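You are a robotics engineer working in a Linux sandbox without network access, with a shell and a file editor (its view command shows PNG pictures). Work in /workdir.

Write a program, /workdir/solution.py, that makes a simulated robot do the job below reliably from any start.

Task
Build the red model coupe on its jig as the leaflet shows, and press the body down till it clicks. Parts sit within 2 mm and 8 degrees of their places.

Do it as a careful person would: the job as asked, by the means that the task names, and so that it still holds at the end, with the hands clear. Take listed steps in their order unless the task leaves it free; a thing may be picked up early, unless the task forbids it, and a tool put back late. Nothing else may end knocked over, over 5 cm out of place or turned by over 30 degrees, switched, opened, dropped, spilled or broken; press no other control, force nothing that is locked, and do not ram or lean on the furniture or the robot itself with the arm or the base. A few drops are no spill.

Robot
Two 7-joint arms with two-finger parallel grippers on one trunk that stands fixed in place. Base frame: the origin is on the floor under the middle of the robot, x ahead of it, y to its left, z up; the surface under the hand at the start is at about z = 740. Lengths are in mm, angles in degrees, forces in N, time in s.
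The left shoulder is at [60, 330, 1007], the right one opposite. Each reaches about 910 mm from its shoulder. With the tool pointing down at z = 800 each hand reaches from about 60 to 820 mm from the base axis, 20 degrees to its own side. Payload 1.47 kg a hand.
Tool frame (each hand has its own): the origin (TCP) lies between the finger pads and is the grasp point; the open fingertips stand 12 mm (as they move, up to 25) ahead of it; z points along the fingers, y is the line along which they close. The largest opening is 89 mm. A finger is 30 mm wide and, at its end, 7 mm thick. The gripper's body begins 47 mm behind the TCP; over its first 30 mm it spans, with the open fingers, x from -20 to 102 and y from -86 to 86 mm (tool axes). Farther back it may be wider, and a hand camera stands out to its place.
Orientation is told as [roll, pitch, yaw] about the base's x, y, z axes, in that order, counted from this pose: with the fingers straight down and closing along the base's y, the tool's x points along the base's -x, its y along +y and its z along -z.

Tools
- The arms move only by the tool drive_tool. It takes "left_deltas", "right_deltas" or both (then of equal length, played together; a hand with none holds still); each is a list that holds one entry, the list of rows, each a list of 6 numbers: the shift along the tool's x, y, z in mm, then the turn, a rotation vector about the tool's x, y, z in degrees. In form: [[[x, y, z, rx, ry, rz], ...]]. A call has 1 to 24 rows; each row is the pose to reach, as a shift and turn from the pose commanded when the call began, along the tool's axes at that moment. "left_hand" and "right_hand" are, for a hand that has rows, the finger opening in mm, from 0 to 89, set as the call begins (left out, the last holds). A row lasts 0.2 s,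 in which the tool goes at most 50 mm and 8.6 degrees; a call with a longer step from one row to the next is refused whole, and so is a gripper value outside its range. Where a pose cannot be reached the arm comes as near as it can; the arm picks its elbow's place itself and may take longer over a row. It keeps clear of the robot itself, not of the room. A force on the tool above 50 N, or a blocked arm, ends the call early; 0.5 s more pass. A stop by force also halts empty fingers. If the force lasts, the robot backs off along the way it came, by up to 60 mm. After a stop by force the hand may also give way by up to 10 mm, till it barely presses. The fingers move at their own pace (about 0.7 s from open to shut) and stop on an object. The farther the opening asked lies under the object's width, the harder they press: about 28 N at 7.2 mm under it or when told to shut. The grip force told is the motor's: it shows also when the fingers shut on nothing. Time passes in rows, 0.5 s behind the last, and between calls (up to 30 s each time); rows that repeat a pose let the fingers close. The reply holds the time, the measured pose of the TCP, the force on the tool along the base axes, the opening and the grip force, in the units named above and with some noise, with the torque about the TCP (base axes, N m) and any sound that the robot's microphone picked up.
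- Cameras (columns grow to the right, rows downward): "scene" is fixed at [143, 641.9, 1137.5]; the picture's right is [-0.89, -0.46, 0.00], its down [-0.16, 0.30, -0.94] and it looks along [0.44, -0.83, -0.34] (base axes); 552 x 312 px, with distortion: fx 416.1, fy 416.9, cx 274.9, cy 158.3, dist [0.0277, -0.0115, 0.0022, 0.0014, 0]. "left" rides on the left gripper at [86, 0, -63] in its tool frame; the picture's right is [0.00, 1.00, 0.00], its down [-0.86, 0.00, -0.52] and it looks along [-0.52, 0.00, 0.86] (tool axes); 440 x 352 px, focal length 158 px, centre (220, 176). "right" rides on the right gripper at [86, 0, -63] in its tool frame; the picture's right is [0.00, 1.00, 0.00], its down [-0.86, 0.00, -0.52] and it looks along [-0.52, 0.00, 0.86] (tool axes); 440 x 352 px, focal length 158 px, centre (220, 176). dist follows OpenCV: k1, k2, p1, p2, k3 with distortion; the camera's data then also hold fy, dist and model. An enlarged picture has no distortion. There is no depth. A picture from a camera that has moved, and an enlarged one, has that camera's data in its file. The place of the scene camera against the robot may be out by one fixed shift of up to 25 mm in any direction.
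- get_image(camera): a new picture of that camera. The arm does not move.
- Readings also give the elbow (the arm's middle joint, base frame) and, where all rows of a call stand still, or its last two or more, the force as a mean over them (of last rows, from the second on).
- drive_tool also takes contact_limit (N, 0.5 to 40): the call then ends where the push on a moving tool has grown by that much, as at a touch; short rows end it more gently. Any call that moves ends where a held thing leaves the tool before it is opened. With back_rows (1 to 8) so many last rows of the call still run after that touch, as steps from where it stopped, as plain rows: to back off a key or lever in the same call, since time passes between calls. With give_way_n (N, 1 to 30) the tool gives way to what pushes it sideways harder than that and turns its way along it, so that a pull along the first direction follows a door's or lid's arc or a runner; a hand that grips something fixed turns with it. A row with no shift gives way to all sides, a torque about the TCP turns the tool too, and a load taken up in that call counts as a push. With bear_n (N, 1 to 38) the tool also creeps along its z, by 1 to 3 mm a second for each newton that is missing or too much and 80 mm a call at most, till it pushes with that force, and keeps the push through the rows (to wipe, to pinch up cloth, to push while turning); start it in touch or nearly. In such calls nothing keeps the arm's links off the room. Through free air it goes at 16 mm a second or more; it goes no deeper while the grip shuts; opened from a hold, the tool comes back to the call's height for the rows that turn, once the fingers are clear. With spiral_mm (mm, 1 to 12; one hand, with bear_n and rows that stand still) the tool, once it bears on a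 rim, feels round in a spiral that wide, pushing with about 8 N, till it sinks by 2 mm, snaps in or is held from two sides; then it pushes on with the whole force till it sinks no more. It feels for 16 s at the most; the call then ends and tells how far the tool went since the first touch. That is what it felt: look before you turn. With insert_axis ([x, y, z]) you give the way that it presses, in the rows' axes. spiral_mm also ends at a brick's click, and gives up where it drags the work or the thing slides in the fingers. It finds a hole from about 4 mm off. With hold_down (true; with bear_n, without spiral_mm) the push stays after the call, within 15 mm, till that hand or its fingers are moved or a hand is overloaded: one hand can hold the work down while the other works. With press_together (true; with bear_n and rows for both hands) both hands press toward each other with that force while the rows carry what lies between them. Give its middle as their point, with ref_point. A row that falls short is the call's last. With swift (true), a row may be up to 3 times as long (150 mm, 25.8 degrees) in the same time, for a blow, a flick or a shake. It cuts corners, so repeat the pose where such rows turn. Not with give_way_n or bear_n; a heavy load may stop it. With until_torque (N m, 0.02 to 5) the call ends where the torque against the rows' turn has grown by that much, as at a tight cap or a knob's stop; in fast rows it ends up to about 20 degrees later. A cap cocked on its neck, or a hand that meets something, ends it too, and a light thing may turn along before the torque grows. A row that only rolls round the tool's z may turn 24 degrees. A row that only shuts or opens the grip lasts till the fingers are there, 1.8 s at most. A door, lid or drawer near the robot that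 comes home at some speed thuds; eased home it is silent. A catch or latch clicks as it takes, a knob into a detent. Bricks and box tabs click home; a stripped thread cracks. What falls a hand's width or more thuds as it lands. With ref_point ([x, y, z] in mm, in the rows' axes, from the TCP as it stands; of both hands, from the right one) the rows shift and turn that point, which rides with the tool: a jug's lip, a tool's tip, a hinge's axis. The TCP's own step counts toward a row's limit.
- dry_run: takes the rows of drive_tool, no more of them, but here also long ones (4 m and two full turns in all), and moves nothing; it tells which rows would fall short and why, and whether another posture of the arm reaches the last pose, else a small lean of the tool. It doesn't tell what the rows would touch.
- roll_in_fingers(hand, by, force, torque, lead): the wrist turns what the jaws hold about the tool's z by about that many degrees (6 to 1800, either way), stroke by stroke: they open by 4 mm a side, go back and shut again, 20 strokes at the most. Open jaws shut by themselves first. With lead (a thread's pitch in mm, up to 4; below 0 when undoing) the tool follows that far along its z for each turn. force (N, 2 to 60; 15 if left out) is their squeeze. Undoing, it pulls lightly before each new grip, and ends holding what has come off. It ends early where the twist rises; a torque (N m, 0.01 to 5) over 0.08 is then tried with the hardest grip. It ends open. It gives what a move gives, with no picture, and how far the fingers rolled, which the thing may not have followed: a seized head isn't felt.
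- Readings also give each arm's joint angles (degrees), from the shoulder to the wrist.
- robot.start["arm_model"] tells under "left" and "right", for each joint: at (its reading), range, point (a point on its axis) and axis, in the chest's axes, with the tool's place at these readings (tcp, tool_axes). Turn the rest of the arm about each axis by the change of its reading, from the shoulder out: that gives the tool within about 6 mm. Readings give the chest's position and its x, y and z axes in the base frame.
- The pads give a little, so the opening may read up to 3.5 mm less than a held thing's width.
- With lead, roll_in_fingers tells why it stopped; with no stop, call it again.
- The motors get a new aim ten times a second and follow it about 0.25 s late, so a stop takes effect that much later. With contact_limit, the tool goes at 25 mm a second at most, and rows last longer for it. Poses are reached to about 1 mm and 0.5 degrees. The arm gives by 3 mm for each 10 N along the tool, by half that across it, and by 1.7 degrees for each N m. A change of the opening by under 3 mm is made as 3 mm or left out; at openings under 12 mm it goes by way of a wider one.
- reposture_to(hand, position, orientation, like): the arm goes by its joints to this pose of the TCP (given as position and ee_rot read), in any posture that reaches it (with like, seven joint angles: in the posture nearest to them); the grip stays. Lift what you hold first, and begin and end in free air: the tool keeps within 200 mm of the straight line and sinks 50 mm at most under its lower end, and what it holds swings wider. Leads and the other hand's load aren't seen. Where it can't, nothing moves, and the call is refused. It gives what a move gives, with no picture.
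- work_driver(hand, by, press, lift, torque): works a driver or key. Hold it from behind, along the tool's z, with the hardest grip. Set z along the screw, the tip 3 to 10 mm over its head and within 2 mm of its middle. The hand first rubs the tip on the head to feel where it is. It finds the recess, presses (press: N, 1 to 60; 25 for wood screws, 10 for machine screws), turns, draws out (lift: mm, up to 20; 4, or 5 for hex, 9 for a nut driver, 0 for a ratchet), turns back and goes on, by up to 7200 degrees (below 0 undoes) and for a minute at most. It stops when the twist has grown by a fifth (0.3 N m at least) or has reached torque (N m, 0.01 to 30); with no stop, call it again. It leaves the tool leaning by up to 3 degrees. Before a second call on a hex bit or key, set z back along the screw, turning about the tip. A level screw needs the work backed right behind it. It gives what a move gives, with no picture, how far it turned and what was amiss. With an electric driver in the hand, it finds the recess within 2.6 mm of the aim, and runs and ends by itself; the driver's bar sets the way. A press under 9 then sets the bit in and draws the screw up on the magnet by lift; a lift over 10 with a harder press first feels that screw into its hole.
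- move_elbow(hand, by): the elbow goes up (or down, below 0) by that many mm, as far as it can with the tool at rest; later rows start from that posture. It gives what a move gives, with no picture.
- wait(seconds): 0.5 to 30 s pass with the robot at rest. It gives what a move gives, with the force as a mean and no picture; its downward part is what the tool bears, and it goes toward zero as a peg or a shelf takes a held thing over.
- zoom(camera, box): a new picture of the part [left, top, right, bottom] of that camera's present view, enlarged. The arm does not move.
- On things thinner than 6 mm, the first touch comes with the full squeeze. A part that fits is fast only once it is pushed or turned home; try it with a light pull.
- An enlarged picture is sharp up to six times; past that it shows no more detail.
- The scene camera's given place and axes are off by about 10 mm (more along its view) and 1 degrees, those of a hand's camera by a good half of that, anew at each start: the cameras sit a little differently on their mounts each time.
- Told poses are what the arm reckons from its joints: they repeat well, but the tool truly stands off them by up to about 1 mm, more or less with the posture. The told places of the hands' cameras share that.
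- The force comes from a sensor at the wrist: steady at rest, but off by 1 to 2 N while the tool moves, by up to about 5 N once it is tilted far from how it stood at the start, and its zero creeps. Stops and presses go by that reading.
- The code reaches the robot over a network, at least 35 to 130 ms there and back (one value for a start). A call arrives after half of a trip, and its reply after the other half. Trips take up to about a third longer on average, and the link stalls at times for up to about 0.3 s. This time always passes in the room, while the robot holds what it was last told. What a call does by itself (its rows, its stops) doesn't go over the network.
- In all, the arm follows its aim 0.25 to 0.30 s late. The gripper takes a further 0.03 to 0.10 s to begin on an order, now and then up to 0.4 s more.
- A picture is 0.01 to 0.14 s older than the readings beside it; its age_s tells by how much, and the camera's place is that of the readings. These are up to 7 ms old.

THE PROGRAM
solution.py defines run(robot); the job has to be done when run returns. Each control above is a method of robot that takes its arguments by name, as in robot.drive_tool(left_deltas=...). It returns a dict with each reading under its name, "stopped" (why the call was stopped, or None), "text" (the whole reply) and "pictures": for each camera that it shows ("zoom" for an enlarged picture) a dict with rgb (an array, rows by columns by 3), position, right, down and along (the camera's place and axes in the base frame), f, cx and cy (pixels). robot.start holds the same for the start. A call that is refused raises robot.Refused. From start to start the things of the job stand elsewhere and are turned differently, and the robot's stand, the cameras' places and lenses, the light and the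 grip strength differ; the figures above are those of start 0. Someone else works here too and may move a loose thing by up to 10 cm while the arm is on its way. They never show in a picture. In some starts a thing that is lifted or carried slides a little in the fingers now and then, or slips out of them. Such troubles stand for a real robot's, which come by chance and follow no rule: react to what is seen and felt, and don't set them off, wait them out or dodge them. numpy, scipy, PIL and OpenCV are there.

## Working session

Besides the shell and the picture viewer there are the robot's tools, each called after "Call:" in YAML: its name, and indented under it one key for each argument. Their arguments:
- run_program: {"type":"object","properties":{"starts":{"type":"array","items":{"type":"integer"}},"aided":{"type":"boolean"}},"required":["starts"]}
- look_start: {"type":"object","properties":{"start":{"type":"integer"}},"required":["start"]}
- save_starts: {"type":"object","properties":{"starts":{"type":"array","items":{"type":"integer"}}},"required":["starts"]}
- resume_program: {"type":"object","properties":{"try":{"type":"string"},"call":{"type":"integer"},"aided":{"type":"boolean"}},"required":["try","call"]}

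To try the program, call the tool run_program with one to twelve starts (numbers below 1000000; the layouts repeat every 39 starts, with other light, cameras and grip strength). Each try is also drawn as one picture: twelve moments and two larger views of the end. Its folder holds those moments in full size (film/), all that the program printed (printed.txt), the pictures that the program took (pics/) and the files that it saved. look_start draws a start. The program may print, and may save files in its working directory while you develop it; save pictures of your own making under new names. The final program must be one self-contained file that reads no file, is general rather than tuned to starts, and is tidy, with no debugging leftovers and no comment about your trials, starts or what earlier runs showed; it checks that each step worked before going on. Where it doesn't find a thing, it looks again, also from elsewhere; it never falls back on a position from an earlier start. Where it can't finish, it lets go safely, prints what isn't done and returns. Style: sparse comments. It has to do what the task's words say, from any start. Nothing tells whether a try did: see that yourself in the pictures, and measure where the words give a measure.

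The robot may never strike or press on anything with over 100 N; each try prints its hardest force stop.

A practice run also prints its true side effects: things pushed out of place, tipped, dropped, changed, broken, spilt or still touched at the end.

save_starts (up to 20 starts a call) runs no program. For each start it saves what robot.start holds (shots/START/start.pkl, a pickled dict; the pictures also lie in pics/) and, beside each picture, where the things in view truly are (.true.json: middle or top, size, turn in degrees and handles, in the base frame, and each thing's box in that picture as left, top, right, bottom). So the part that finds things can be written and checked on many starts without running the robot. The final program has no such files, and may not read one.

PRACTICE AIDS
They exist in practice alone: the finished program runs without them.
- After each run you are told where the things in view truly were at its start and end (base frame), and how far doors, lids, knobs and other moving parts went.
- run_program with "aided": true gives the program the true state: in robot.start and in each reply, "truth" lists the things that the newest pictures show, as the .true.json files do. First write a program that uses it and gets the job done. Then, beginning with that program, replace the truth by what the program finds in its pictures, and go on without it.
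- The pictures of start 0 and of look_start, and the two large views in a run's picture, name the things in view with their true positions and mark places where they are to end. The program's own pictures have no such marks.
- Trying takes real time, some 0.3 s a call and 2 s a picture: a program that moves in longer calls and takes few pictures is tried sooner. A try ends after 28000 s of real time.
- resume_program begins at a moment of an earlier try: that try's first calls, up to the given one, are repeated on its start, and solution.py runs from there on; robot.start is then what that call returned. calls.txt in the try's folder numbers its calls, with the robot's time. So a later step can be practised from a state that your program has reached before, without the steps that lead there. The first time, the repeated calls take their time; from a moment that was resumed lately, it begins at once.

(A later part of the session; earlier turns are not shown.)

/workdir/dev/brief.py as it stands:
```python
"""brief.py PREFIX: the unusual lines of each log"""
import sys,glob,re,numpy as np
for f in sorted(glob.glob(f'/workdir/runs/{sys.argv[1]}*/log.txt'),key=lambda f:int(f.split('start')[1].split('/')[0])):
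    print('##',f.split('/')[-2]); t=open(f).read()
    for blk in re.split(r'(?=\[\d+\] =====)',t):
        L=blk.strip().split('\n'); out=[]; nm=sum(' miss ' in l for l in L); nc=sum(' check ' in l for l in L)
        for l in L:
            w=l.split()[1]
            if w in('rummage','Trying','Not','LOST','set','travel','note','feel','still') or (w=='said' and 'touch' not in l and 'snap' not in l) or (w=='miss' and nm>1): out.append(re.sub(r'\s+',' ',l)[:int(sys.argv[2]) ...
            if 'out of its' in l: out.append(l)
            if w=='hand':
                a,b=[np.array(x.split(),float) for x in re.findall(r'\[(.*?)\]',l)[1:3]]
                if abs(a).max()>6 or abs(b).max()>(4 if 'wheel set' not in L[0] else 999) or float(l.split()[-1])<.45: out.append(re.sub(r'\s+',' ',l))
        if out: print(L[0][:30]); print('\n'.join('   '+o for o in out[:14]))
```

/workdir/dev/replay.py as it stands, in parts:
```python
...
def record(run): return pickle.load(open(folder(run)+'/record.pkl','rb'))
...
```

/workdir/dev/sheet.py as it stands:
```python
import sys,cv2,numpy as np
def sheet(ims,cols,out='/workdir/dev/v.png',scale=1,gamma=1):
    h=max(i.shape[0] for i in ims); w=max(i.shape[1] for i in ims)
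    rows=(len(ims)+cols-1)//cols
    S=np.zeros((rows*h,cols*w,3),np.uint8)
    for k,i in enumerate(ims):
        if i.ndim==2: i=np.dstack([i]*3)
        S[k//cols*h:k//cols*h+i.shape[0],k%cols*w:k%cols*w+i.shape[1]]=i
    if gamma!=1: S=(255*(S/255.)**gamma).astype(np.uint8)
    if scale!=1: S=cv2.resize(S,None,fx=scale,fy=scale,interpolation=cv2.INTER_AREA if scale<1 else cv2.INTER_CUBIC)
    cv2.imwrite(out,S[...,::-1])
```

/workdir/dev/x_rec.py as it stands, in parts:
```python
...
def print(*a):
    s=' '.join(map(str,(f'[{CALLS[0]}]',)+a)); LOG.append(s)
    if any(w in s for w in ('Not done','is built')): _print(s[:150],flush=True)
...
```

Call:
run_program:
  starts: [107,80,81,82,83,84]

```text
start 107: the program ran to its end; ended at 1837 s after 876 calls; force stops 0; side effects: none; picture: runs/037_start107/film.png
truly, at the start (base frame, mm): wheel set middle [608.0, 201.0, 759.0], turned 18.0 degrees; wheel set middle [569.0, -64.0, 759.0], turned 150.0 degrees; engine block middle [561.0, 115.0, 755.0], turned 6.0 degrees; intake plenum middle [640.0, -48.0, 754.0], turned 110.0 degrees; intake plenum middle [875.0, -105.0, 745.0], turned -98.0 degrees; rear silencer middle [678.0, 236.0, 746.0], turned -89.0 degrees; spare wheel middle [575.0, -221.0, 751.0], turned 92.0 degrees; cockpit tub middle [786.0, -403.0, 758.0], turned -23.0 degrees; tan bucket seat middle [686.0, -211.0, 766.0], turned 0.0 degrees; tan bucket seat middle [583.0, -144.0, 766.0], turned 149.0 degrees; cockpit dashboard middle [669.0, -300.0, 757.0], turned 105.0 degrees; rear wing middle [560.0, -373.0, 746.0], turned -168.0 degrees; coupe body middle [792.0, -95.0, 770.0], turned -90.0 degrees; black floor pan middle [680.0, -95.0, 769.0], turned -90.0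 degrees
truly, at the end (base frame, mm): wheel set middle [680.0, -43.0, 772.0], turned 90.0 degrees; wheel set middle [681.0, -150.0, 772.0], turned -90.0 degrees; engine block middle [680.0, -41.0, 778.0], turned -90.0 degrees; intake plenum middle [670.0, -41.0, 787.0], turned 90.0 degrees; intake plenum middle [690.0, -42.0, 787.0], turned -90.0 degrees; rear silencer middle [680.0, -12.0, 774.0], turned -90.0 degrees; spare wheel middle [680.0, -169.0, 772.0], turned 79.0 degrees; cockpit tub middle [680.0, -97.0, 778.0], turned -90.0 degrees; tan bucket seat middle [664.0, -86.0, 786.0], turned -90.0 degrees; tan bucket seat middle [696.0, -86.0, 786.0], turned -90.0 degrees; cockpit dashboard middle [680.0, -120.0, 785.0], turned -90.0 degrees; rear wing middle [680.0, -14.0, 804.0], turned -90.0 degrees; coupe body middle [680.0, -96.0, 786.0], turned -90.0 degrees
[874] The coupe is built and its body has clicked home.

start 80: the program ran to its end; ended at 1608 s after 774 calls; force stops 0; side effects: none; picture: runs/037_start80/film.png
truly, at the start (base frame, mm): wheel set middle [536.0, 109.0, 759.0], turned 98.0 degrees; wheel set middle [655.0, 4.0, 763.0], turned 71.0 degrees; engine block middle [688.0, 147.0, 760.0], turned 12.0 degrees; intake plenum middle [804.0, 93.0, 754.0], turned -113.0 degrees; intake plenum middle [825.0, -176.0, 745.0], turned 90.0 degrees; rear silencer middle [556.0, -151.0, 756.0], turned -58.0 degrees; spare wheel middle [589.0, -61.0, 754.0], turned 94.0 degrees; cockpit tub middle [780.0, -435.0, 760.0], turned 95.0 degrees; tan bucket seat middle [534.0, -221.0, 766.0], turned -31.0 degrees; tan bucket seat middle [622.0, -301.0, 766.0], turned -79.0 degrees; cockpit dashboard middle [540.0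, -370.0, 757.0], turned -58.0 degrees; rear wing middle [666.0, -444.0, 753.0], turned 48.0 degrees; coupe body middle [742.0, -145.0, 770.0], turned -90.0 degrees; black floor pan middle [630.0, -145.0, 769.0], turned -90.0 degrees
truly, at the end (base frame, mm): wheel set middle [630.0, -200.0, 772.0], turned -90.0 degrees; wheel set middle [629.0, -93.0, 772.0], turned 90.0 degrees; engine block middle [629.0, -90.0, 778.0], turned -89.0 degrees; intake plenum middle [620.0, -91.0, 787.0], turned -89.0 degrees; rear silencer middle [629.0, -62.0, 774.0], turned -89.0 degrees; spare wheel middle [630.0, -218.0, 772.0], turned -118.0 degrees; cockpit tub middle [629.0, -147.0, 778.0], turned -90.0 degrees; tan bucket seat middle [645.0, -135.0, 786.0], turned -90.0 degrees; tan bucket seat middle [613.0, -135.0, 786.0], turned -90.0 degrees; cockpit dashboard middle [630.0, -169.0, 785.0], turned -90.0 degrees; rear wing middle [630.0, -63.0, 804.0], turned -91.0 degrees; coupe body middle [630.0, -145.0, 786.0], turned -90.0 degrees
[772] The coupe is built and its body has clicked home.

start 81: the program ran to its end; ended at 1269 s after 668 calls; force stops 0; side effects: none; picture: runs/037_start81/film.png
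truly, at the start (base frame, mm): wheel set middle [629.0, 330.0, 753.0], turned 61.0 degrees; wheel set middle [474.0, 18.0, 759.0], turned 116.0 degrees; engine block middle [734.0, 238.0, 750.0], turned -13.0 degrees; intake plenum middle [670.0, 79.0, 754.0], turned 149.0 degrees; intake plenum middle [687.0, 37.0, 754.0], turned -161.0 degrees; rear silencer middle [621.0, 29.0, 756.0], turned 51.0 degrees; spare wheel middle [705.0, -323.0, 754.0], turned 10.0 degrees; cockpit tub middle [721.0, -408.0, 757.0], turned -28.0 degrees; tan bucket seat middle [498.0, -285.0, 766.0], turned -107.0 degrees; tan bucket seat middle [485.0, -71.0, 766.0], turned 94.0 degrees; cockpit dashboard middle [542.0, -415.0, 753.0], turned -9.0 degrees; rear wing middle [620.0, -360.0, 756.0], turned 171.0 degrees; coupe body middle [692.0, -95.0, 770.0], turned -90.0 degrees; black floor pan middle [580.0, -95.0, 769.0], turned -90.0 degrees; coupe project board middle [620.0, -95.0, 753.0], turned -90.0 degrees
truly, at the end (base frame, mm): wheel set middle [580.0, -43.0, 772.0], turned 90.0 degrees; wheel set middle [580.0, -150.0, 772.0], turned 90.0 degrees; engine block middle [579.0, -41.0, 778.0], turned -90.0 degrees; intake plenum middle [589.0, -42.0, 787.0], turned 90.0 degrees; intake plenum middle [569.0, -42.0, 787.0], turned -90.0 degrees; rear silencer middle [580.0, -12.0, 774.0], turned -90.0 degrees; spare wheel middle [580.0, -170.0, 772.0], turned -138.0 degrees; cockpit tub middle [580.0, -97.0, 778.0], turned -90.0 degrees; tan bucket seat middle [564.0, -86.0, 786.0], turned -90.0 degrees; tan bucket seat middle [595.0, -86.0, 786.0], turned -90.0 degrees; cockpit dashboard middle [580.0, -119.0, 785.0], turned -90.0 degrees; rear wing middle [580.0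, -13.0, 804.0], turned -90.0 degrees; coupe body middle [580.0, -96.0, 786.0], turned -90.0 degrees
[666] The coupe is built and its body has clicked home.

start 82: the program ran to its end; ended at 1564 s after 783 calls; force stops 0; side effects: none; picture: runs/037_start82/film.png
truly, at the start (base frame, mm): wheel set middle [527.0, 205.0, 759.0], turned 168.0 degrees; wheel set middle [749.0, 218.0, 759.0], turned -32.0 degrees; engine block middle [625.0, 119.0, 760.0], turned -166.0 degrees; intake plenum middle [666.0, 222.0, 744.0], turned -82.0 degrees; intake plenum middle [769.0, -49.0, 745.0], turned -90.0 degrees; rear silencer middle [610.0, 220.0, 751.0], turned -5.0 degrees; spare wheel middle [720.0, -351.0, 754.0], turned 7.0 degrees; cockpit tub middle [657.0, -419.0, 755.0], turned 95.0 degrees; tan bucket seat middle [537.0, -232.0, 766.0], turned 19.0 degrees; tan bucket seat middle [509.0, -181.0, 766.0], turned -89.0 degrees; cockpit dashboard middle [532.0, -401.0, 747.0], turned 92.0 degrees; rear wing middle [456.0, -403.0, 746.0], turned -15.0 degrees; coupe body middle [692.0, -95.0, 770.0], turned -90.0 degrees; black floor pan middle [580.0, -95.0, 769.0], turned -90.0 degrees; coupe project board middle [620.0, -95.0, 753.0], turned -90.0 degrees
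truly, at the end (base frame, mm): wheel set middle [579.0, -149.0, 772.0], turned -90.0 degrees; wheel set middle [579.0, -43.0, 772.0], turned -90.0 degrees; engine block middle [580.0, -40.0, 778.0], turned -90.0 degrees; intake plenum middle [569.0, -40.0, 787.0], turned -90.0 degrees; rear silencer middle [579.0, -12.0, 774.0], turned -90.0 degrees; spare wheel middle [579.0, -168.0, 772.0], turned 23.0 degrees; cockpit tub middle [580.0, -97.0, 778.0], turned -90.0 degrees; tan bucket seat middle [596.0, -85.0, 786.0], turned -90.0 degrees; tan bucket seat middle [564.0, -85.0, 786.0], turned -90.0 degrees; cockpit dashboard middle [580.0, -119.0, 785.0], turned -91.0 degrees; rear wing middle [580.0, -13.0, 804.0], turned -90.0 degrees; coupe body middle [580.0, -95.0, 786.0], turned -90.0 degrees
[781] The coupe is built and its body has clicked home.

start 83: the program ran to its end; ended at 1257 s after 657 calls; force stops 0; side effects: none; picture: runs/037_start83/film.png
truly, at the start (base frame, mm): wheel set middle [437.0, 143.0, 753.0], turned 166.0 degrees; wheel set middle [688.0, 17.0, 763.0], turned 122.0 degrees; engine block middle [690.0, 115.0, 760.0], turned 14.0 degrees; intake plenum middle [756.0, 112.0, 754.0], turned -166.0 degrees; intake plenum middle [782.0, 29.0, 754.0], turned 73.0 degrees; rear silencer middle [512.0, -107.0, 751.0], turned 110.0 degrees; spare wheel middle [590.0, -218.0, 754.0], turned -96.0 degrees; cockpit tub middle [701.0, -369.0, 760.0], turned -144.0 degrees; tan bucket seat middle [663.0, -475.0, 756.0], turned 3.0 degrees; tan bucket seat middle [560.0, -171.0, 766.0], turned 170.0 degrees; cockpit dashboard middle [597.0, -410.0, 757.0], turned 144.0 degrees; rear wing middle [506.0,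 -261.0, 749.0], turned -114.0 degrees; coupe body middle [742.0, -145.0, 770.0], turned -90.0 degrees; black floor pan middle [630.0, -145.0, 769.0], turned -90.0 degrees; coupe project board middle [670.0, -145.0, 753.0], turned -90.0 degrees
truly, at the end (base frame, mm): wheel set middle [630.0, -200.0, 772.0], turned 90.0 degrees; wheel set middle [629.0, -93.0, 772.0], turned 90.0 degrees; engine block middle [630.0, -90.0, 778.0], turned -90.0 degrees; intake plenum middle [619.0, -91.0, 787.0], turned -90.0 degrees; intake plenum middle [639.0, -91.0, 787.0], turned 90.0 degrees; rear silencer middle [630.0, -61.0, 774.0], turned -90.0 degrees; spare wheel middle [629.0, -218.0, 772.0], turned -55.0 degrees; cockpit tub middle [630.0, -147.0, 778.0], turned -90.0 degrees; tan bucket seat middle [613.0, -135.0, 786.0], turned -90.0 degrees; tan bucket seat middle [645.0, -135.0, 786.0], turned -90.0 degrees; cockpit dashboard middle [629.0, -169.0, 785.0], turned -90.0 degrees; rear wing middle [629.0, -63.0, 804.0], turned -90.0 degrees; coupe body middle [630.0, -145.0, 786.0], turned -90.0 degrees
[655] The coupe is built and its body has clicked home.

start 84: the program ran to its end; ended at 1541 s after 781 calls; force stops 0; side effects: none; picture: runs/037_start84/film.png
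truly, at the start (base frame, mm): wheel set middle [548.0, 239.0, 763.0], turned -90.0 degrees; wheel set middle [618.0, 133.0, 763.0], turned -50.0 degrees; engine block middle [625.0, 243.0, 760.0], turned 149.0 degrees; intake plenum middle [684.0, 275.0, 754.0], turned -90.0 degrees; intake plenum middle [756.0, 224.0, 754.0], turned 127.0 degrees; rear silencer middle [506.0, 2.0, 756.0], turned 120.0 degrees; spare wheel middle [575.0, -147.0, 754.0], turned -19.0 degrees; cockpit tub middle [714.0, -309.0, 757.0], turned 22.0 degrees; tan bucket seat middle [458.0, -280.0, 756.0], turned 131.0 degrees; tan bucket seat middle [464.0, 126.0, 756.0], turned 90.0 degrees; cockpit dashboard middle [562.0, -212.0, 757.0], turned 174.0 degrees; rear wing middle [460.0, -99.0, 749.0], turned -158.0 degrees; coupe body middle [692.0, 5.0, 770.0], turned -90.0 degrees; black floor pan middle [580.0, 5.0, 769.0], turned -90.0 degrees
truly, at the end (base frame, mm): wheel set middle [579.0, 57.0, 772.0], turned -90.0 degrees; wheel set middle [578.0, -50.0, 772.0], turned 90.0 degrees; engine block middle [580.0, 60.0, 778.0], turned -90.0 degrees; intake plenum middle [569.0, 59.0, 787.0], turned -91.0 degrees; intake plenum middle [589.0, 59.0, 787.0], turned 90.0 degrees; rear silencer middle [580.0, 88.0, 774.0], turned -90.0 degrees; spare wheel middle [580.0, -69.0, 772.0], turned -20.0 degrees; cockpit tub middle [580.0, 3.0, 778.0], turned -91.0 degrees; tan bucket seat middle [563.0, 15.0, 786.0], turned -91.0 degrees; cockpit dashboard middle [580.0, -19.0, 785.0], turned -91.0 degrees; rear wing middle [580.0, 86.0, 804.0], turned -90.0 degrees; coupe body middle [580.0, 4.0, 786.0], turned -90.0 degrees
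[779] The coupe is built and its body has clicked home.
```

```bash
cd /workdir && python3 dev/brief.py 037 120 | grep -v rummage | head -70; cat dev/stat.py; python3 dev/stat.py 037; dev/lg 037_start84 30 160 150 | grep -v "straight\|pick"
```

```text
## 037_start80
[162] ===== engine
   [175] Trying again: the engine has moved.
[288] ===== plenum
   [305] set down 13.3 [451. 6. 740.] 20.0
   [308] hand [-0.1 0.2 -0.2] [-0.4 -4.5 -0.5] 0.7
[312] ===== plenum
   [329] set down 7.7 [451. 6. 740.] 55.0
[546] ===== seat
   [571] hand [-0. 0.1 -0.4] [0.7 4.2 0.1] 0.64
## 037_start81
[191] ===== plenum
   [215] feel sank 4.5 [-0.2 -0.5] [-0.4 -0.6 3.3]
[374] ===== seat
   [400] hand [ 0.5 0. -1.1] [ 0.2 7.2 -0.2] 0.6
   [400] miss 0.0 [ 0.4 0.1 1.3 0.1 -7.2 0.1] [-0.3 0.2 1.9]
   [415] feel sank 2.1 [ 1. -1.1] [0.6 0.7 1.4]
   [417] miss 0.3 [ 0.4 0.3 0.6 -1.1 -3. 0.3] [-0.8 -0.4 4.4]
[426] ===== seat
   [451] hand [ 0.1 -0.1 -0.3] [0.3 4.3 0.3] 0.57
## 037_start82
[193] ===== plenum
   [211] set down 13.4 [400. -4. 739.] 5.0
[217] ===== plenum
   [236] set down 6.4 [400. -4. 739.] 10.0
[345] ===== spare wheel
   [368] hand [-0. 0. 0.2] [ 0.4 -9. -0. ] 0.77
[489] ===== dashboard
   [516] miss 0.6 [ 0.7 -0. 7.6 -0.7 -0.4 -0.6] [ 0.3 -0.2 0.5]
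   [540] miss 0.7 [-0.5 -0.1 1.8 0.2 -0.8 -0.1] [-1.6 1.8 3.7]
   [547] miss 0.7 [ 1.5 -0. 8.1 0.4 -0.5 -0.2] [0.2 0.3 0.5]
   [571] miss 0.8 [-0.1 -1.5 1.8 0.2 -0. 0.2] [-1.4 3.9 3.2]
   [572] set down 5.8 [400. -4. 739.] 15.0
## 037_start83
## 037_start84
[262] ===== silencer
   [279] set down 4.7 [400. 21. 739.] 0.0
[399] ===== seat
   [427] hand [ 0. -0.1 -0.3] [-0.6 5.2 -0.4] 0.6
## 037_start107
[33] ===== wheel set
   [90] note obstacle plenum
   [110] set down 5.2 [456. -4. 739.] 11.0
   [113] hand [-0.3 -3.1 5. ] [ 9.1 -2.7 -3.7] 0.31
   [113] set down 5.1 [456. -4. 739.] 0.0
   [115] hand [ 1.8 -2.3 -1.7] [ 0.3 1.6 -4.7] 0.42
[119] ===== wheel set
   [145] miss 0.9 [ 0.9 -0.6 17.2 -0. 0. -0.1] [-0.3 0.1 1.2]
   [153] miss 0.8 [-0.5 -0.3 0.4 -0.2 0. 0.4] [ 0. -2.1 1.2]
[162] ===== wheel set
   [191] feel sank 2.3 [ 0.8 -0. ] [ 1.7 -0.7 1.5]
[243] ===== plenum
   [251] note obstacle body
   [265] set down 5.3 [ 396. -169. 739.] 45.0
   [268] hand [-0.3 -0.7 0.6] [ 5.1 -0.1 -0.4] 0.54
[272] ===== plenum
   [290] set down 13.9 [485. 86. 739.] 20.0
[297] ===== plenum
   [313] set down 7.8 [485. 86. 739.] 55.0
[421] ===== spare wheel
   [442] said ['right hand out of reach, approached as far as the arm can: row 13 (row 13: joint 1 at its end (1 is at the 
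   [442] travel fell short [ 2.8 43.2 -40.2 8.1 1.9 -20.5] [175.2, -80.4, -89.7, 43.1, 92.6, -89.8, -87.2] 568.0 91.0 0.0
   [445] said ['right hand out of reach, approached as far as the arm can: row 2 (row 2: joint 1, 6 at its end (1 is at the
   [445] travel fell short [ 1.8 53.4 -59.1 6.8 1.3 -15.7] [175.1, -79.0, -88.7, 43.2, 93.6, -92.8, -82.2] 568.0 91.0 0.0
   [448] said ['right hand out of reach, approached as far as the arm can: row 3 (row 3: joint 1, 6 at its end (1 is at the
   [448] travel fell short [ 16.4 57.7 -73.1 5.4 -0. -24.1] [175.4, -77.3, -89.8, 42.5, 96.2, -94.7, -76.0] 567.0 76.0 0.0
   [451] said ['right hand out of reach, approached as far as the arm can: row 2 (row 2: joint 1, 6 at its end (1 is at the
   [451] travel fell short [ 17.2 64. -83.7 4.5 -0.4 -18.9] [174.9, -75.4, -92.1, 43.4, 99.8, -95.0, -70.4] 567.0 76.0 0.0
   [454] said ['right hand out of reach, approached as far as the arm can: row 3 (row 3: joint 1, 6 at its end (1 is at the
   [454] travel fell short [ 35.7 60.8 -94. 3.4 -0.7 -26.8] [175.9, -73.6, -95.1, 41.6, 103.2, -95.9, -64.2] 565.0 61.0 0.0
import glob,re,sys,collections,numpy as np
np.set_printoptions(suppress=True,linewidth=200)
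C=collections.defaultdict(list); M=collections.defaultdict(list); F=collections.defaultdict(list)
vec=lambda s:np.array(re.search(r'\[([^\]]*)\]',s)[1].split(),float)
for pat in sys.argv[1:]:
  for f in sorted(glob.glob(f'/workdir/runs/{pat}*/log.txt')):
    for blk in open(f).read().split('===== ')[1:]:
        L=[l.split('] ',1)[-1] for l in blk.split('\n')]; k=L[0]
        m=[vec(l) for l in L if l.startswith('miss')]; c=[vec(l) for l in L if l.startswith('check')]
        if m and c:
            C[k].append(c[0]); M[k].append(m[-1]); F[k].append((len(m)>1,any('feel' in l for l in L)))
            if k=='seat' and (len(m)>1 or abs(m[0][4])>4): print(f.split('/')[3][:3],f.split('start')[1][:3],[l for l in L if 'pick' in l][-1].replace('gap','spare').split('spare')[0].strip(),[l for l in L if l.startswith('sight')][0],m[0][[0,1,2,4]],m[-1][:3],c[0][:3])
for k in C: print(k,len(C[k]),'check',np.mean(C[k],0).round(2),np.std(C[k],0).round(2),'miss',np.mean(M[k],0).round(1),'retry/feel',np.sum(F[k],0))
037 80/ pick right cost 1.1 w14 lean 0 sight [ 0.  -0.1 -0.1] 407 0.74 [ 0.  -0.   0.5 -4.2] [ 0.  -0.   0.5] [-0.4  0.1  0. ]
037 81/ pick right cost 1.4 w14 lean 0 sight [-0.2  0.1  0.3] 425 0.7 [ 0.4  0.1  1.3 -7.2] [0.4 0.3 0.6] [-0.6  0.1 -0.1]
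037 81/ pick right cost 1.2 w14 lean 0 sight [ 0.9  0.5 -0.1] 401 0.68 [ 0.1  0.3  0.5 -4.4] [0.1 0.3 0.5] [ 0.1  0.4 -0. ]
037 84/ pick right cost 1.3 w14 lean 0 sight [-0.2 -0.3  0.5] 450 0.74 [ 0.3 -0.2  0.5 -5.2] [ 0.3 -0.2  0.5] [-0.6  0.1  0.1]
wheel set 12 check [ 0.02 -0.19 -0.05 -0.04  0.    0.13] [0.41 0.61 0.24 0.15 0.   0.31] miss [ 0.  -0.   0.2 -0.   0.   0.1] retry/feel [1 1]
engine 6 check [ 0.   -0.08 -0.05  0.23  0.22 -0.  ] [0.25 0.18 0.1  0.18 0.23 0.16] miss [-0.1 -0.3  0.1  0.   0.1 -0.1] retry/feel [0 0]
plenum 12 check [ 0.15 -0.13  0.03 -0.05 -0.23  0.12] [0.23 0.25 0.29 0.35 0.31 0.33] miss [-0.  -0.1  0.2 -0.   0.  -0. ] retry/feel [0 1]
silencer 6 check [-0.12 -0.07  0.38 -0.05  0.1  -0.3 ] [0.16 0.43 0.32 0.14 0.2  0.3 ] miss [-0.2  0.1  0.4 -0.1 -0.4 -0.2] retry/feel [0 0]
spare wheel 6 check [ 0.15 -0.2  -0.07 -0.63  0.07  0.  ] [0.4  0.22 0.22 0.47 0.59 0.  ] miss [ 0.1 -0.1  0.3 -0.2 -0.1  0. ] retry/feel [0 0]
tub 6 check [ 0.12 -0.1   0.13  0.03 -0.07 -0.03] [0.2  0.19 0.15 0.11 0.09 0.14] miss [ 0.1 -0.   0.3 -0.  -0.1  0.1] retry/feel [0 0]
seat 12 check [-0.55  0.08 -0.03  0.05 -0.22 -0.04] [0.24 0.19 0.09 0.31 0.12 0.49] miss [ 0.   0.   0.4  0.  -2.2  0.1] retry/feel [1 1]
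dashboard 6 check [-0.15 -0.05  0.13 -0.02 -0.63 -0.4 ] [0.28 0.22 0.07 0.13 0.27 0.22] miss [ 0.1  0.   0.4 -0.1 -0.2  0. ] retry/feel [0 0]
body 6 check [-0.33 -0.07  1.07  0.02 -0.27  0.12] [0.27 0.41 0.2  0.12 0.12 0.18] miss [-0.  -0.2  1.3 -0.1 -0.1  0. ] retry/feel [0 0]
wing 6 check [-0.02 -0.15  0.15  0.1   0.22 -0.12] [0.28 0.17 0.2  0.08 0.29 0.15] miss [-0.1  0.   0.5 -0.  -0.1 -0.2] retry/feel [0 0]
[33] cal right [ 2.8 -1.7 -10. 0.1 0.6 -0.4] 0.16 0.48 0.68
[33] ===== wheel set
[84] survey body691,5 tub714,-309 dash562,-212 spar575,-146 seat463,126 seat457,-280 engi624,243 wing459,-98 whee617,133 sile505,3 plen683,275 plen755
[92] examine wheel set [208 204 36 -93] 0.65 [548. 239.4 762.1] 3
[96] pre [-0.1 0. -0. ] 0.74
[99] grip 76.8 77.0 [-0.4 0.5 0.4] [-0.2 0.2 0.3]
[102] sight [ 0.2 -0.5 -0.1] 189 0.56
[103] hand [0. 0.2 0. ] [ 0.5 -1.1 0.3] 0.67
[108] hand [-0. -0. 0.] [ 0. -0.4 0. ] 0.58
[108] miss 0.0 [-0.1 -0.4 0.3 -0.1 -0. -0.2] [-0.2 0.1 -0.3]
[118] check wheel [-0.3 -0.7 -0.1 -0.1 -0. 0.2] 0.61 base [-0.1 0.2 0.3]
[118] ===== wheel set
[127] examine wheel set [ 190 189 86 -107] 0.62 [617.5 134. 762.1] 4
[133] pre [-0.1 -0.1 0. ] 0.69
[136] grip 76.8 77.0 [0. 0.4 0.3] [-0.1 0.2 0.1]
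[140] sight [-0.3 0.3 0. ] 172 0.61
[141] hand [0.1 0.3 0.1] [0.6 0.1 0.7] 0.57
[146] hand [ 0. -0. 0.] [0.2 0.4 0.1] 0.56
[146] miss 0.0 [-0.1 -0.6 0.3 -0.1 0. 0.2] [0.2 0. 0.8]
[155] check wheel [-0.5 -1.2 0.4 -0.1 -0. 0.3] 0.63 base [ 0.2 -0. -0.4]
[155] ===== engine
```

```bash
cd /workdir && dev/lg 037_start107 415 520 170 | grep -v "said \['right hand out\|pick" | head -70; sed -n 1,110p src/b_shapes.py
```

```text
[421] check silen [-0.1 0.2 -0. 0. 0.1 0.2] 0.76 base [ 0. -0.1 0.1]
[421] ===== spare wheel
[423] straight left [29. 15. 0. 69. 0. 45. -1.] [29. 48. -0. 70. 1. 48. -2.] [-0. -0. -0.2 -0. -0.2 0.2] None
[432] examine spare wheel [183 182 182 124 123] 0.85 [ 576.9 -220.4 750.2] 46
[435] pre [ 0.1 0.1 -0. ] 0.87
[438] grip 21.8 22.0 [-0.3 -0.1 0. ] [-0.2 -0.3 0. ]
[442] travel fell short [ 2.8 43.2 -40.2 8.1 1.9 -20.5] [175.2, -80.4, -89.7, 43.1, 92.6, -89.8, -87.2] 568.0 91.0 0.0
[445] travel fell short [ 1.8 53.4 -59.1 6.8 1.3 -15.7] [175.1, -79.0, -88.7, 43.2, 93.6, -92.8, -82.2] 568.0 91.0 0.0
[448] travel fell short [ 16.4 57.7 -73.1 5.4 -0. -24.1] [175.4, -77.3, -89.8, 42.5, 96.2, -94.7, -76.0] 567.0 76.0 0.0
[451] travel fell short [ 17.2 64. -83.7 4.5 -0.4 -18.9] [174.9, -75.4, -92.1, 43.4, 99.8, -95.0, -70.4] 567.0 76.0 0.0
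[454] travel fell short [ 35.7 60.8 -94. 3.4 -0.7 -26.8] [175.9, -73.6, -95.1, 41.6, 103.2, -95.9, -64.2] 565.0 61.0 0.0
[457] travel fell short [ 37.2 64.6 -99.8 3.2 -1. -21.3] [174.3, -71.6, -97.6, 44.7, 106.8, -94.8, -57.5] 565.0 61.0 0.0
[460] travel fell short [ -22. 80.1 -107. 2.6 0.1 19.4] [175.5, -70.9, -98.9, 42.2, 108.4, -95.9, -63.2] 570.0 106.0 0.0
[463] travel fell short [ -23.5 83.2 -112.5 2.3 0.1 15.3] [175.2, -69.6, -100.4, 43.0, 110.7, -95.7, -67.2] 570.0 106.0 0.0
[463] set down 5.0 [456. -4. 739.] 0.0
[466] travel fell short [ 56.8 -0.9 -81.2 0.6 0.1 3.9] [175.5, -79.2, -86.6, 80.6, 99.6, -94.8, -39.3] 436.0 81.0 0.0
[469] travel fell short [ 37.1 13.1 -88. 0.6 0. 2.4] [175.4, -78.3, -85.8, 85.3, 100.8, -94.7, -35.9] 436.0 81.0 0.0
[469] set down 5.0 [456. -4. 739.] 0.0
[472] travel fell short [ 16.7 31.6 -92.1 0.7 -0.2 13.8] [175.3, -77.9, -85.1, 88.0, 101.6, -94.5, -41.9] 438.0 101.0 0.0
[475] travel fell short [ 10.1 34.2 -99. 0.8 -0.1 10. ] [175.3, -68.2, -93.4, 88.2, 111.5, -86.8, -47.7] 438.0 101.0 0.0
[475] set down 5.1 [456. -4. 739.] 0.0
[478] travel fell short [ -9.2 38.4 -105. 0.5 -0. 21.1] [175.4, -71.1, -89.4, 89.0, 108.7, -90.4, -54.3] 441.0 121.0 0.0
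[481] travel fell short [ -13.4 38.8 -106.6 0.8 0.4 14. ] [175.3, -75.8, -84.3, 90.8, 103.6, -94.7, -58.6] 441.0 121.0 0.0
[484] said ['stopped in row 14 (right hand): touch'] [-0.4 -0.2 0.4]
[487] ===== spare wheel
[489] straight right [38. 15. 0. 99. 0. 30. 72.] [ 39. 6. -2. 130. 0. 44. 71.] [-0.3 -0.2 0.3 0.1 -0.2 0. ] None
[498] examine spare wheel [235 235 156 155 -34] 0.87 [431. -33.2 743.6] 0
[501] pre [-0.1 0.9 -0. ] 0.86
[504] grip 21.8 22.0 [ 0. 0.1 -0.3] [-0.1 0. 0.3]
[508] sight [ 1. 0.1 -0.5] 84 0.66
[509] hand [-0.1 -0. 0.2] [ 0.1 -0.3 -0.2] 0.72
[514] hand [-0. -0. 0.] [ 0.1 -0.4 -0. ] 0.7
[514] miss 0.0 [-0.2 -0.2 0.2 -0.2 -0.3 -0. ] [0. 0.1 1.3]
from a_geom import *  #DEV

# ---------------------------------------------------------------- the kit's shapes (x forward, y left, z up)

SIDES = (1, -1)
TABLE_HEIGHT = 740.0
MAT_Z, TABLE_Z = -17.8, -27.8  # from the top of the floor pan
BOARD_BOUNDS = np.array([[-294.1, -99.9], [295.9, 180.1]])
LEAFLET_HALF_WIDTH, LEAFLET_SLOPE = 212.0, 0.544


def beyond_board(points):
    """How far points, in the jig's frame, lie outside the board along its x and y."""
    return np.maximum(BOARD_BOUNDS[0] - points[..., :2], points[..., :2] - BOARD_BOUNDS[1])


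def peg(x, y, z, height=5.7, radius=1.5):
    return lathe("z", (x, y, z), [(-0.3, radius), (0.61 * height, radius), (height, 0.3 * radius)], 12)


def across(section, y0, y1):
    """A section in x and z, drawn out along y."""
    return [(x, y, z) for x, z in section for y in (y0, y1)]


def loop(half):
    return np.vstack([half, np.multiply(half, [1, -1, 1])[::-1]])


def pan_shape():
    solids = [both_sides([(x, y, z) for x, y in ((-90, 27), (84.8, 27), (92.4, 20)) for z in (-1.6, 0)]),
              box(-32, 38, -34.75, 34.75, -1.9, 0), box(-32, 38, -39.4, 39.4, -3.15, -1.9),
              box(-33.2, -31.3, -12, 12, -0.5, 3.2), box(37.3, 39.2, -12, 12, -0.5, 3.2), peg(75, 0, 0, 8.6, 2.1)]
    solids += [peg(x, y, 0, 7, 1.7) for x, y in ((-82, 10), (-82, -4), (-66, 7), (-40, 0))]
    jaw = np.array([(1.75, -0.5), (1.75, 6.3), (3.95, 8.9), (4.9, 8.9), (4.9, -0.5)])
    for side in SIDES:
        for x in (-51, 56):
            solids += [across(jaw * [way, 1] + [x, 0], 23.1 * side, 26.9 * side) for way in SIDES]
            solids.append(box(x - 2, x + 2, 23.1 * side, 26.9 * side, -0.5, 2.65))
        for x in (-19, 21):
            solids.append([(x + dx, y * side, z) for dx in (-6, 6) for y, z in ((32.9, -0.5), (32.9, 5), (34.7, 1.6), (34.7, -0.5))])
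    return Shape([(solid, "black") for solid in solids] + [(box(-87, 87, -22, 22, MAT_Z, -1), None)])


def axle_shape():
    tyre = np.array([(28.5, 11.75), (29.9, 13), (37.1, 13), (38.5, 11.75)])
    solids = [(lathe("y", (0, 0, 0), tyre * [side, 1], 32), "black") for side in SIDES]
    solids.append((lathe("y", (0, 0, 0), [(-30, 1.5), (30, 1.5)], 12), "steel"))
    return Shape(solids, [(lathe("y", (0, 0, 0), [(38.5 * side, 8.85)]), (0, side, 0)) for side in SIDES])


def engine_shape():
    solids = [(box(-18, 18, -17.8, 17.8, 8.2, 14.9), "steel"), (box(6.2, 18.25, -11.8, 11.8, 0, 8.3), "steel"),
              (box(-18.4, -1.2, -11.8, 11.8, 0, 8.3), "steel"), (lathe("x", (0, 0, 11.1), [(17, 3.2), (19.6, 3.2)], 16), "black")]
    for side in SIDES:
        solids.append((box(-14.4, 15, 17 * side, 20.15 * side, 9.3, 14.1), "red"))
        solids += [(peg(x, 10 * side, 14.9, 5.15, 1.4), "steel") for x in (-8.65, 9.4)]
    return Shape(solids, step=1.0)


def plenum_shape():
    ribs = [(box(-12.05, 12.05, y - 0.44, y + 0.44, 8, 9.1), "red") for y in (-2.4, 0, 2.4)]
    holes = [(lathe("z", (9 * side, 0, 0), [(0, 1.75)], 14), -UP) for side in SIDES]
    flutes = [([(x + half, 5.55 * side, z) for z in (0.6, 6.6)], (0, side, -0.7))  # they hardly show from above
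              for x in np.arange(-11, 12, 4.4) for half in (-0.8, 0.8) for side in SIDES]
    return Shape([(box(-15.05, 15.05, -5.55, 5.55, 0, 9), "steel")] + ribs, holes + flutes, step=0.8)


def silencer_shape():
    pipes = [(lathe("x", (0, y, 4.85), [(-5, 1.5), (-7.45, 1.5)], 12), "steel") for y in (-17.5, -8.05, 8.05, 17.5)]
    straps = [([(-5.6, y * side, 12), (5.6, y * side, 12)], UP) for y in (12.7, 13.45) for side in SIDES]
    return Shape([(box(-5.6, 5.6, -21.05, 21.05, 0, 11.95), "bronze")] + pipes, straps, step=0.8)


def spare_shape():
    tyre = lathe("z", (0, 0, 0), [(0, 10.1), (1, 11), (7.2, 11), (8, 10.2)], 32)
    return Shape([(tyre, "black"), (lathe("z", (0, 0, 0), [(-0.05, 7.05), (8.1, 7.05)]), "yellow")], step=0.8)


def tub_shape():
    wall = [(-33.95, 0), (-33.95, 19.95), (33.95, 9.8), (33.95, 0)]
    solids = [box(-33.95, 33.95, -32.25, 32.25, 0, 1.8), box(-33.95, -31.9, -32.25, 32.25, 0, 19.9),
              box(18.15, 33.95, -32.25, 32.25, 0, 9.75), box(-32.5, 19, -3.3, 3.3, 0.5, 6.25), peg(25.5, 13.9, 9.75), peg(25.5, -21.3, 9.75)]
    solids += [across(wall, 30.6 * side, 32.25 * side) for side in SIDES]
    pockets = [(loop([(-20.2, 10.05, 1.9), (4.1, 10.05, 1.9)]) + [0, 16 * side, 0], UP) for side in SIDES]
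    return Shape([(solid, "red") for solid in solids], pockets)


def seat_shape():
    base = both_sides([(x * end, y, z) for x, y in ((11.1, 9.67), (11.7, 9.07)) for end in SIDES for z in (0, 3.25)])
    cushion = both_sides([(x, y, z) for x, y in ((-9, 9.1), (10.05, 9.1), (11.5, 7.65)) for z in (3, 4.5)])
    bolster = np.vstack([box(-7, 9.8, 6.6, 9.4, 4.4, 4.4), box(-7, 8.35, 7.9, 8.5, 5.8, 5.8)])
    lean = shift(-10.43, 0, 3.45) @ turn(y=-16.9)
    back = both_sides([(x, y, z) for y, z in ((9.2, -0.5), (9.2, 16.8), (7.8, 18.2)) for x in (0, 2.95)])
    head = both_sides([(x, y, z) for y, z in ((6.4, 18), (6.4, 26.8), (4.75, 28.45)) for x in (0.75, 3.5)])
    flank = np.vstack([box(2.85, 2.85, 7.2, 9.2, 0, 17), box(5.3, 5.3, 7.95, 8.55, 0, 13.5)])
    solids = [base, cushion, apply(lean, back), apply(lean, head)]
    solids += [solid * [1, side, 1] for solid in (bolster, apply(lean, flank)) for side in SIDES]
    return Shape([(solid, "tan") for solid in solids], step=0.8)


def dashboard_shape():
    cowl = across([(-7.05, 8.7), (1.05, 8.7)], 8.25, 23.5) + across([(-7.5, 12.25), (-1.2, 12.25)], 8.7, 23.2)
    wheel = apply(shift(-10.7, 16, 7.7) @ turn(y=4.7), lathe("x", (0, 0, 0), [(-0.3, 7.15), (0.3, 7.15)]))
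    vents = [(loop([(-6.05, 2.17, 3.75), (-6.05, 2.17, 6.2)]) + [0, y, 0], (-1, 0, 0)) for y in (-23.7, -5.7, -0.2, 5.3)]
    return Shape([(box(-6.02, 6.02, -29, 29, 0, 8.8), "red"), (cowl, "red"), (wheel, "any")], vents, step=1.0)


def wing_shape():
    solids = [across([(-7.9, 10.7), (-7.9, 9.2), (7.3, 8.25), (7.3, 7.45), (0, 9.8)], -33.2, 33.2)]
```

```bash
cd /workdir/dev && cat > t51.py <<'E'
from replay import *
import sys
np.set_printoptions(suppress=True,linewidth=200,legacy='1.25')
run=sys.argv[1]; a,b=map(int,sys.argv[2:4]); side=sys.argv[4]
C=record(run)['calls']
for i in range(a,b):
    name,kw,rep=C[i]
    if name=='zoom': continue
    if 'refused' in rep: print(i,name,np.round(kw['position']),np.round(kw['orientation']),np.round(kw['like']),rep['refused'][:200]); continue
    if name=='drive_tool' and side+'_deltas' not in kw: continue
    print(i,name,np.round(rep[side+'_position']),np.round(rep[side+'_ee_rot']),np.round(rep[side+'_joint angles']),np.round(rep[side+'_elbow']))
m=C[0][2]['arm_model'][side]; print(m['range'])
E
python3 t51.py 037_start107 421 492 right
```

```text
423 reposture_to [ 328. -441.  981.] [ -0.   0. -92.] [  -2.  -38.  -17.  146.  -11.   71. -100.] [ -83. -341. 1268.]
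425 drive_tool [ 584. -237.  864.] [  0. -40. -60.] [ 13.  19.  11. 117. -56.  55. -58.] [ 197. -288. 1268.]
427 drive_tool [ 562. -215.  864.] [ -8. -30. 169.] [ 2. 37.  6. 83. 13. 88. 16.] [ 277. -319. 1211.]
428 drive_tool [ 559. -212.  864.] [  0. -40. 150.] [ 1. 42.  4. 76. 18. 96. 30.] [ 296. -323. 1189.]
431 drive_tool [ 584. -205.  864.] [ -0. -40.  60.] [  5.  13.   1. 127.  68.  34.  69.] [ 175. -319. 1281.]
433 drive_tool [ 543. -222.  792.] [ -5.  46. 173.] [  85.   39.  -61.  133.  158.   14. -111.] [ 125. -130. 1218.]
434 drive_tool [ 543. -222.  792.] [ -5.  46. 173.] [  85.   39.  -61.  133.  158.   14. -111.] [ 125. -130. 1218.]
436 drive_tool [ 552. -221.  784.] [ -5.  46. 173.] [  82.   41.  -59.  131.  158.   15. -110.] [ 134. -125. 1209.]
437 drive_tool [ 564. -222.  773.] [ -5.  46. 173.] [  79.   44.  -57.  129.  158.   16. -108.] [ 145. -119. 1198.]
438 drive_tool [ 564. -222.  773.] [ -5.  46. 173.] [  79.   44.  -57.  129.  158.   16. -108.] [ 145. -119. 1198.]
439 drive_tool [ 564. -221.  787.] [ -5.  46. 173.] [  80.   42.  -58.  129.  156.   14. -108.] [ 141. -126. 1208.]
440 drive_tool [ 508. -233.  934.] [  -0.   35. -168.] [  64.   -1.  -50.  124.  176.  -22. -176.] [ 108. -324. 1301.]
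441 reposture_to [ 508. -233.  934.] [   0.   -0. -168.] [ 12.  15.   0. 124.   0.  57.   0.] it found no way there; nothing moved
442 drive_tool [ 641. -190.  854.] [ -8.   3. 126.] [175. -80. -90.  43.  93. -90. -87.] [ 352. -302. 1056.]
443 drive_tool [ 617. -196.  884.] [ -8.   3. 125.] [167. -74. -93.  60. 100. -89. -79.] [ 347. -344. 1084.]
444 reposture_to [ 618. -195.  884.] [ -8.   3. 126.] [14. 15.  0. 60.  0. 16. 68.] it found no way there; nothing moved
445 drive_tool [ 631. -191.  873.] [ -6.   2. 121.] [175. -79. -89.  43.  94. -93. -82.] [ 351. -302. 1064.]
446 drive_tool [ 607. -196.  902.] [ -6.   2. 121.] [167. -72. -94.  59. 104. -91. -75.] [ 344. -341. 1095.]
447 reposture_to [ 608. -197.  903.] [ -6.   2. 121.] [14. 15.  0. 59.  0. 21. 73.] it found no way there; nothing moved
448 drive_tool [ 622. -192.  887.] [ -5.   1. 114.] [175. -77. -90.  42.  96. -95. -76.] [ 349. -300. 1071.]
449 drive_tool [ 599. -199.  917.] [ -5.   1. 114.] [168. -73. -90.  58. 102. -95. -68.] [ 344. -339. 1095.]
450 reposture_to [ 600. -198.  917.] [ -5.   1. 114.] [14. 15.  0. 58.  0. 20. 79.] it found no way there; nothing moved
451 drive_tool [ 616. -193.  897.] [ -4.   0. 109.] [175. -75. -92.  43. 100. -95. -70.] [ 348. -303. 1079.]
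452 drive_tool [ 594. -199.  927.] [ -4.   0. 109.] [168. -70. -92.  57. 106. -95. -64.] [ 341. -338. 1104.]
453 reposture_to [ 594. -199.  927.] [ -4.   0. 109.] [14. 15.  0. 57.  0. 26. 85.] it found no way there; nothing moved
454 drive_tool [ 610. -195.  908.] [ -3.   0. 102.] [176. -74. -95.  42. 103. -96. -64.] [ 345. -298. 1085.]
455 drive_tool [ 588. -201.  937.] [ -3.   0. 102.] [168. -68. -96.  56. 110. -95. -58.] [ 338. -335. 1112.]
456 reposture_to [ 588. -200.  938.] [ -3.   0. 102.] [14. 15.  0. 56.  0. 32. 92.] it found no way there; nothing moved
457 drive_tool [ 606. -195.  913.] [-3. -0. 96.] [174. -72. -98.  45. 107. -95. -58.] [ 344. -306. 1093.]
458 drive_tool [ 585. -201.  944.] [-3. -0. 96.] [168. -66. -97.  56. 112. -95. -52.] [ 336. -333. 1118.]
459 reposture_to [ 584. -201.  943.] [-3. -0. 96.] [14. 15.  0. 56.  0. 35. 97.] it found no way there; nothing moved
460 drive_tool [ 603. -196.  921.] [ -3.  -0. 101.] [176. -71. -99.  42. 108. -96. -63.] [ 343. -300. 1095.]
461 drive_tool [ 581. -201.  951.] [ -3.  -0. 101.] [168. -65. -99.  56. 115. -94. -58.] [ 333. -333. 1125.]
462 reposture_to [ 582. -202.  951.] [ -3.  -0. 101.] [14. 15.  0. 56.  0. 40. 93.] it found no way there; nothing moved
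463 drive_tool [ 600. -196.  926.] [ -2.  -0. 105.] [ 175.  -70. -100.   43.  111.  -96.  -67.] [ 341. -302. 1100.]
464 drive_tool [ 578. -202.  956.] [ -3.  -0. 105.] [ 168.  -63. -101.   56.  117.  -94.  -62.] [ 331. -334. 1130.]
465 reposture_to [ 578. -202.  956.] [ -2.  -0. 105.] [14. 15.  0. 56.  0. 43. 89.] it found no way there; nothing moved
466 drive_tool [487. -60. 861.] [ -1.   0. 116.] [176. -79. -87.  81. 100. -95. -39.] [ 350. -300. 1065.]
467 drive_tool [470. -72. 891.] [ -1.   0. 116.] [172. -72. -88.  86. 107. -93. -37.] [ 343. -318. 1097.]
468 reposture_to [470. -70. 891.] [ -1.   0. 116.] [32. 15.  0. 86.  0. 27. 96.] it found no way there; nothing moved
469 drive_tool [465. -49. 868.] [ -1.   0. 118.] [175. -78. -86.  85. 101. -95. -36.] [ 349. -301. 1070.]
470 drive_tool [449. -61. 898.] [ -1.   0. 118.] [172. -71. -87.  90. 108. -93. -35.] [ 341. -316. 1103.]
471 reposture_to [449. -61. 898.] [ -1.  -0. 118.] [35. 15.  0. 90.  0. 29. 97.] it found no way there; nothing moved
472 drive_tool [452. -44. 872.] [ -1.  -0. 126.] [175. -78. -85.  88. 102. -94. -42.] [ 349. -301. 1073.]
473 drive_tool [436. -56. 902.] [ -1.  -0. 126.] [172. -71. -86.  92. 109. -92. -41.] [ 340. -316. 1107.]
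474 reposture_to [437. -55. 902.] [ -1.  -0. 126.] [36. 15.  0. 92.  0. 30. 90.] it found no way there; nothing moved
475 drive_tool [446. -42. 879.] [ -1.  -0. 130.] [175. -68. -93.  88. 112. -87. -48.] [ 337. -300. 1113.]
476 drive_tool [430. -54. 909.] [ -1.  -0. 130.] [172. -62. -93.  92. 117. -86. -48.] [ 325. -313. 1141.]
477 reposture_to [430. -53. 909.] [ -1.  -0. 130.] [37. 15.  0. 92.  0. 39. 87.] it found no way there; nothing moved
478 drive_tool [439. -40. 885.] [ -0.  -0. 139.] [175. -71. -89.  89. 109. -90. -54.] [ 340. -300. 1102.]
479 drive_tool [424. -51. 915.] [ -0.  -0. 139.] [172. -64. -90.  92. 116. -88. -54.] [ 328. -312. 1136.]
480 reposture_to [424. -51. 915.] [ -0.  -0. 139.] [37. 15.  0. 92.  0. 39. 78.] it found no way there; nothing moved
481 drive_tool [435. -39. 887.] [ -1.   0. 146.] [175. -76. -84.  91. 104. -95. -59.] [ 346. -301. 1084.]
482 drive_tool [436. -39. 780.] [ -1.   0. 146.] [ 175.  -74. -101.   96.  104.  -78.  -58.] [ 348. -302. 1078.]
483 drive_tool [436. -39. 780.] [ -1.   0. 146.] [ 175.  -74. -101.   96.  104.  -78.  -58.] [ 348. -302. 1078.]
484 drive_tool [436. -38. 768.] [ -1.   0. 146.] [ 175.  -76. -101.   96.  102.  -78.  -57.] [ 350. -302. 1068.]
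485 drive_tool [436. -38. 768.] [ -1.   0. 146.] [ 175.  -76. -101.   96.  102.  -78.  -57.] [ 350. -302. 1069.]
486 drive_tool [436. -38. 768.] [ -1.   0. 146.] [ 175.  -76. -101.   96.  102.  -78.  -57.] [ 350. -302. 1069.]
487 drive_tool [435. -39. 791.] [ -1.   0. 146.] [175. -74. -99.  96. 104. -79. -58.] [ 348. -303. 1078.]
488 drive_tool [420. -50. 857.] [ -1.   0. 146.] [172. -68. -94.  99. 111. -83. -58.] [ 337. -318. 1116.]
489 reposture_to [420. -50. 857.] [ -1.   0. 146.] [ 39.   6.  -2. 130.   0.  44.  71.] [ 124. -280. 1293.]
490 drive_tool [414. -25. 856.] [  0. -40. 150.] [ 25.  24.   1. 108.  33.  76.  40.] [ 211. -259. 1253.]
[[-175.0, 175.0], [-116.0, 118.0], [-175.0, 175.0], [-3.0, 181.0], [-175.0, 175.0], [-95.0, 178.0], [-175.0, 175.0]]
```

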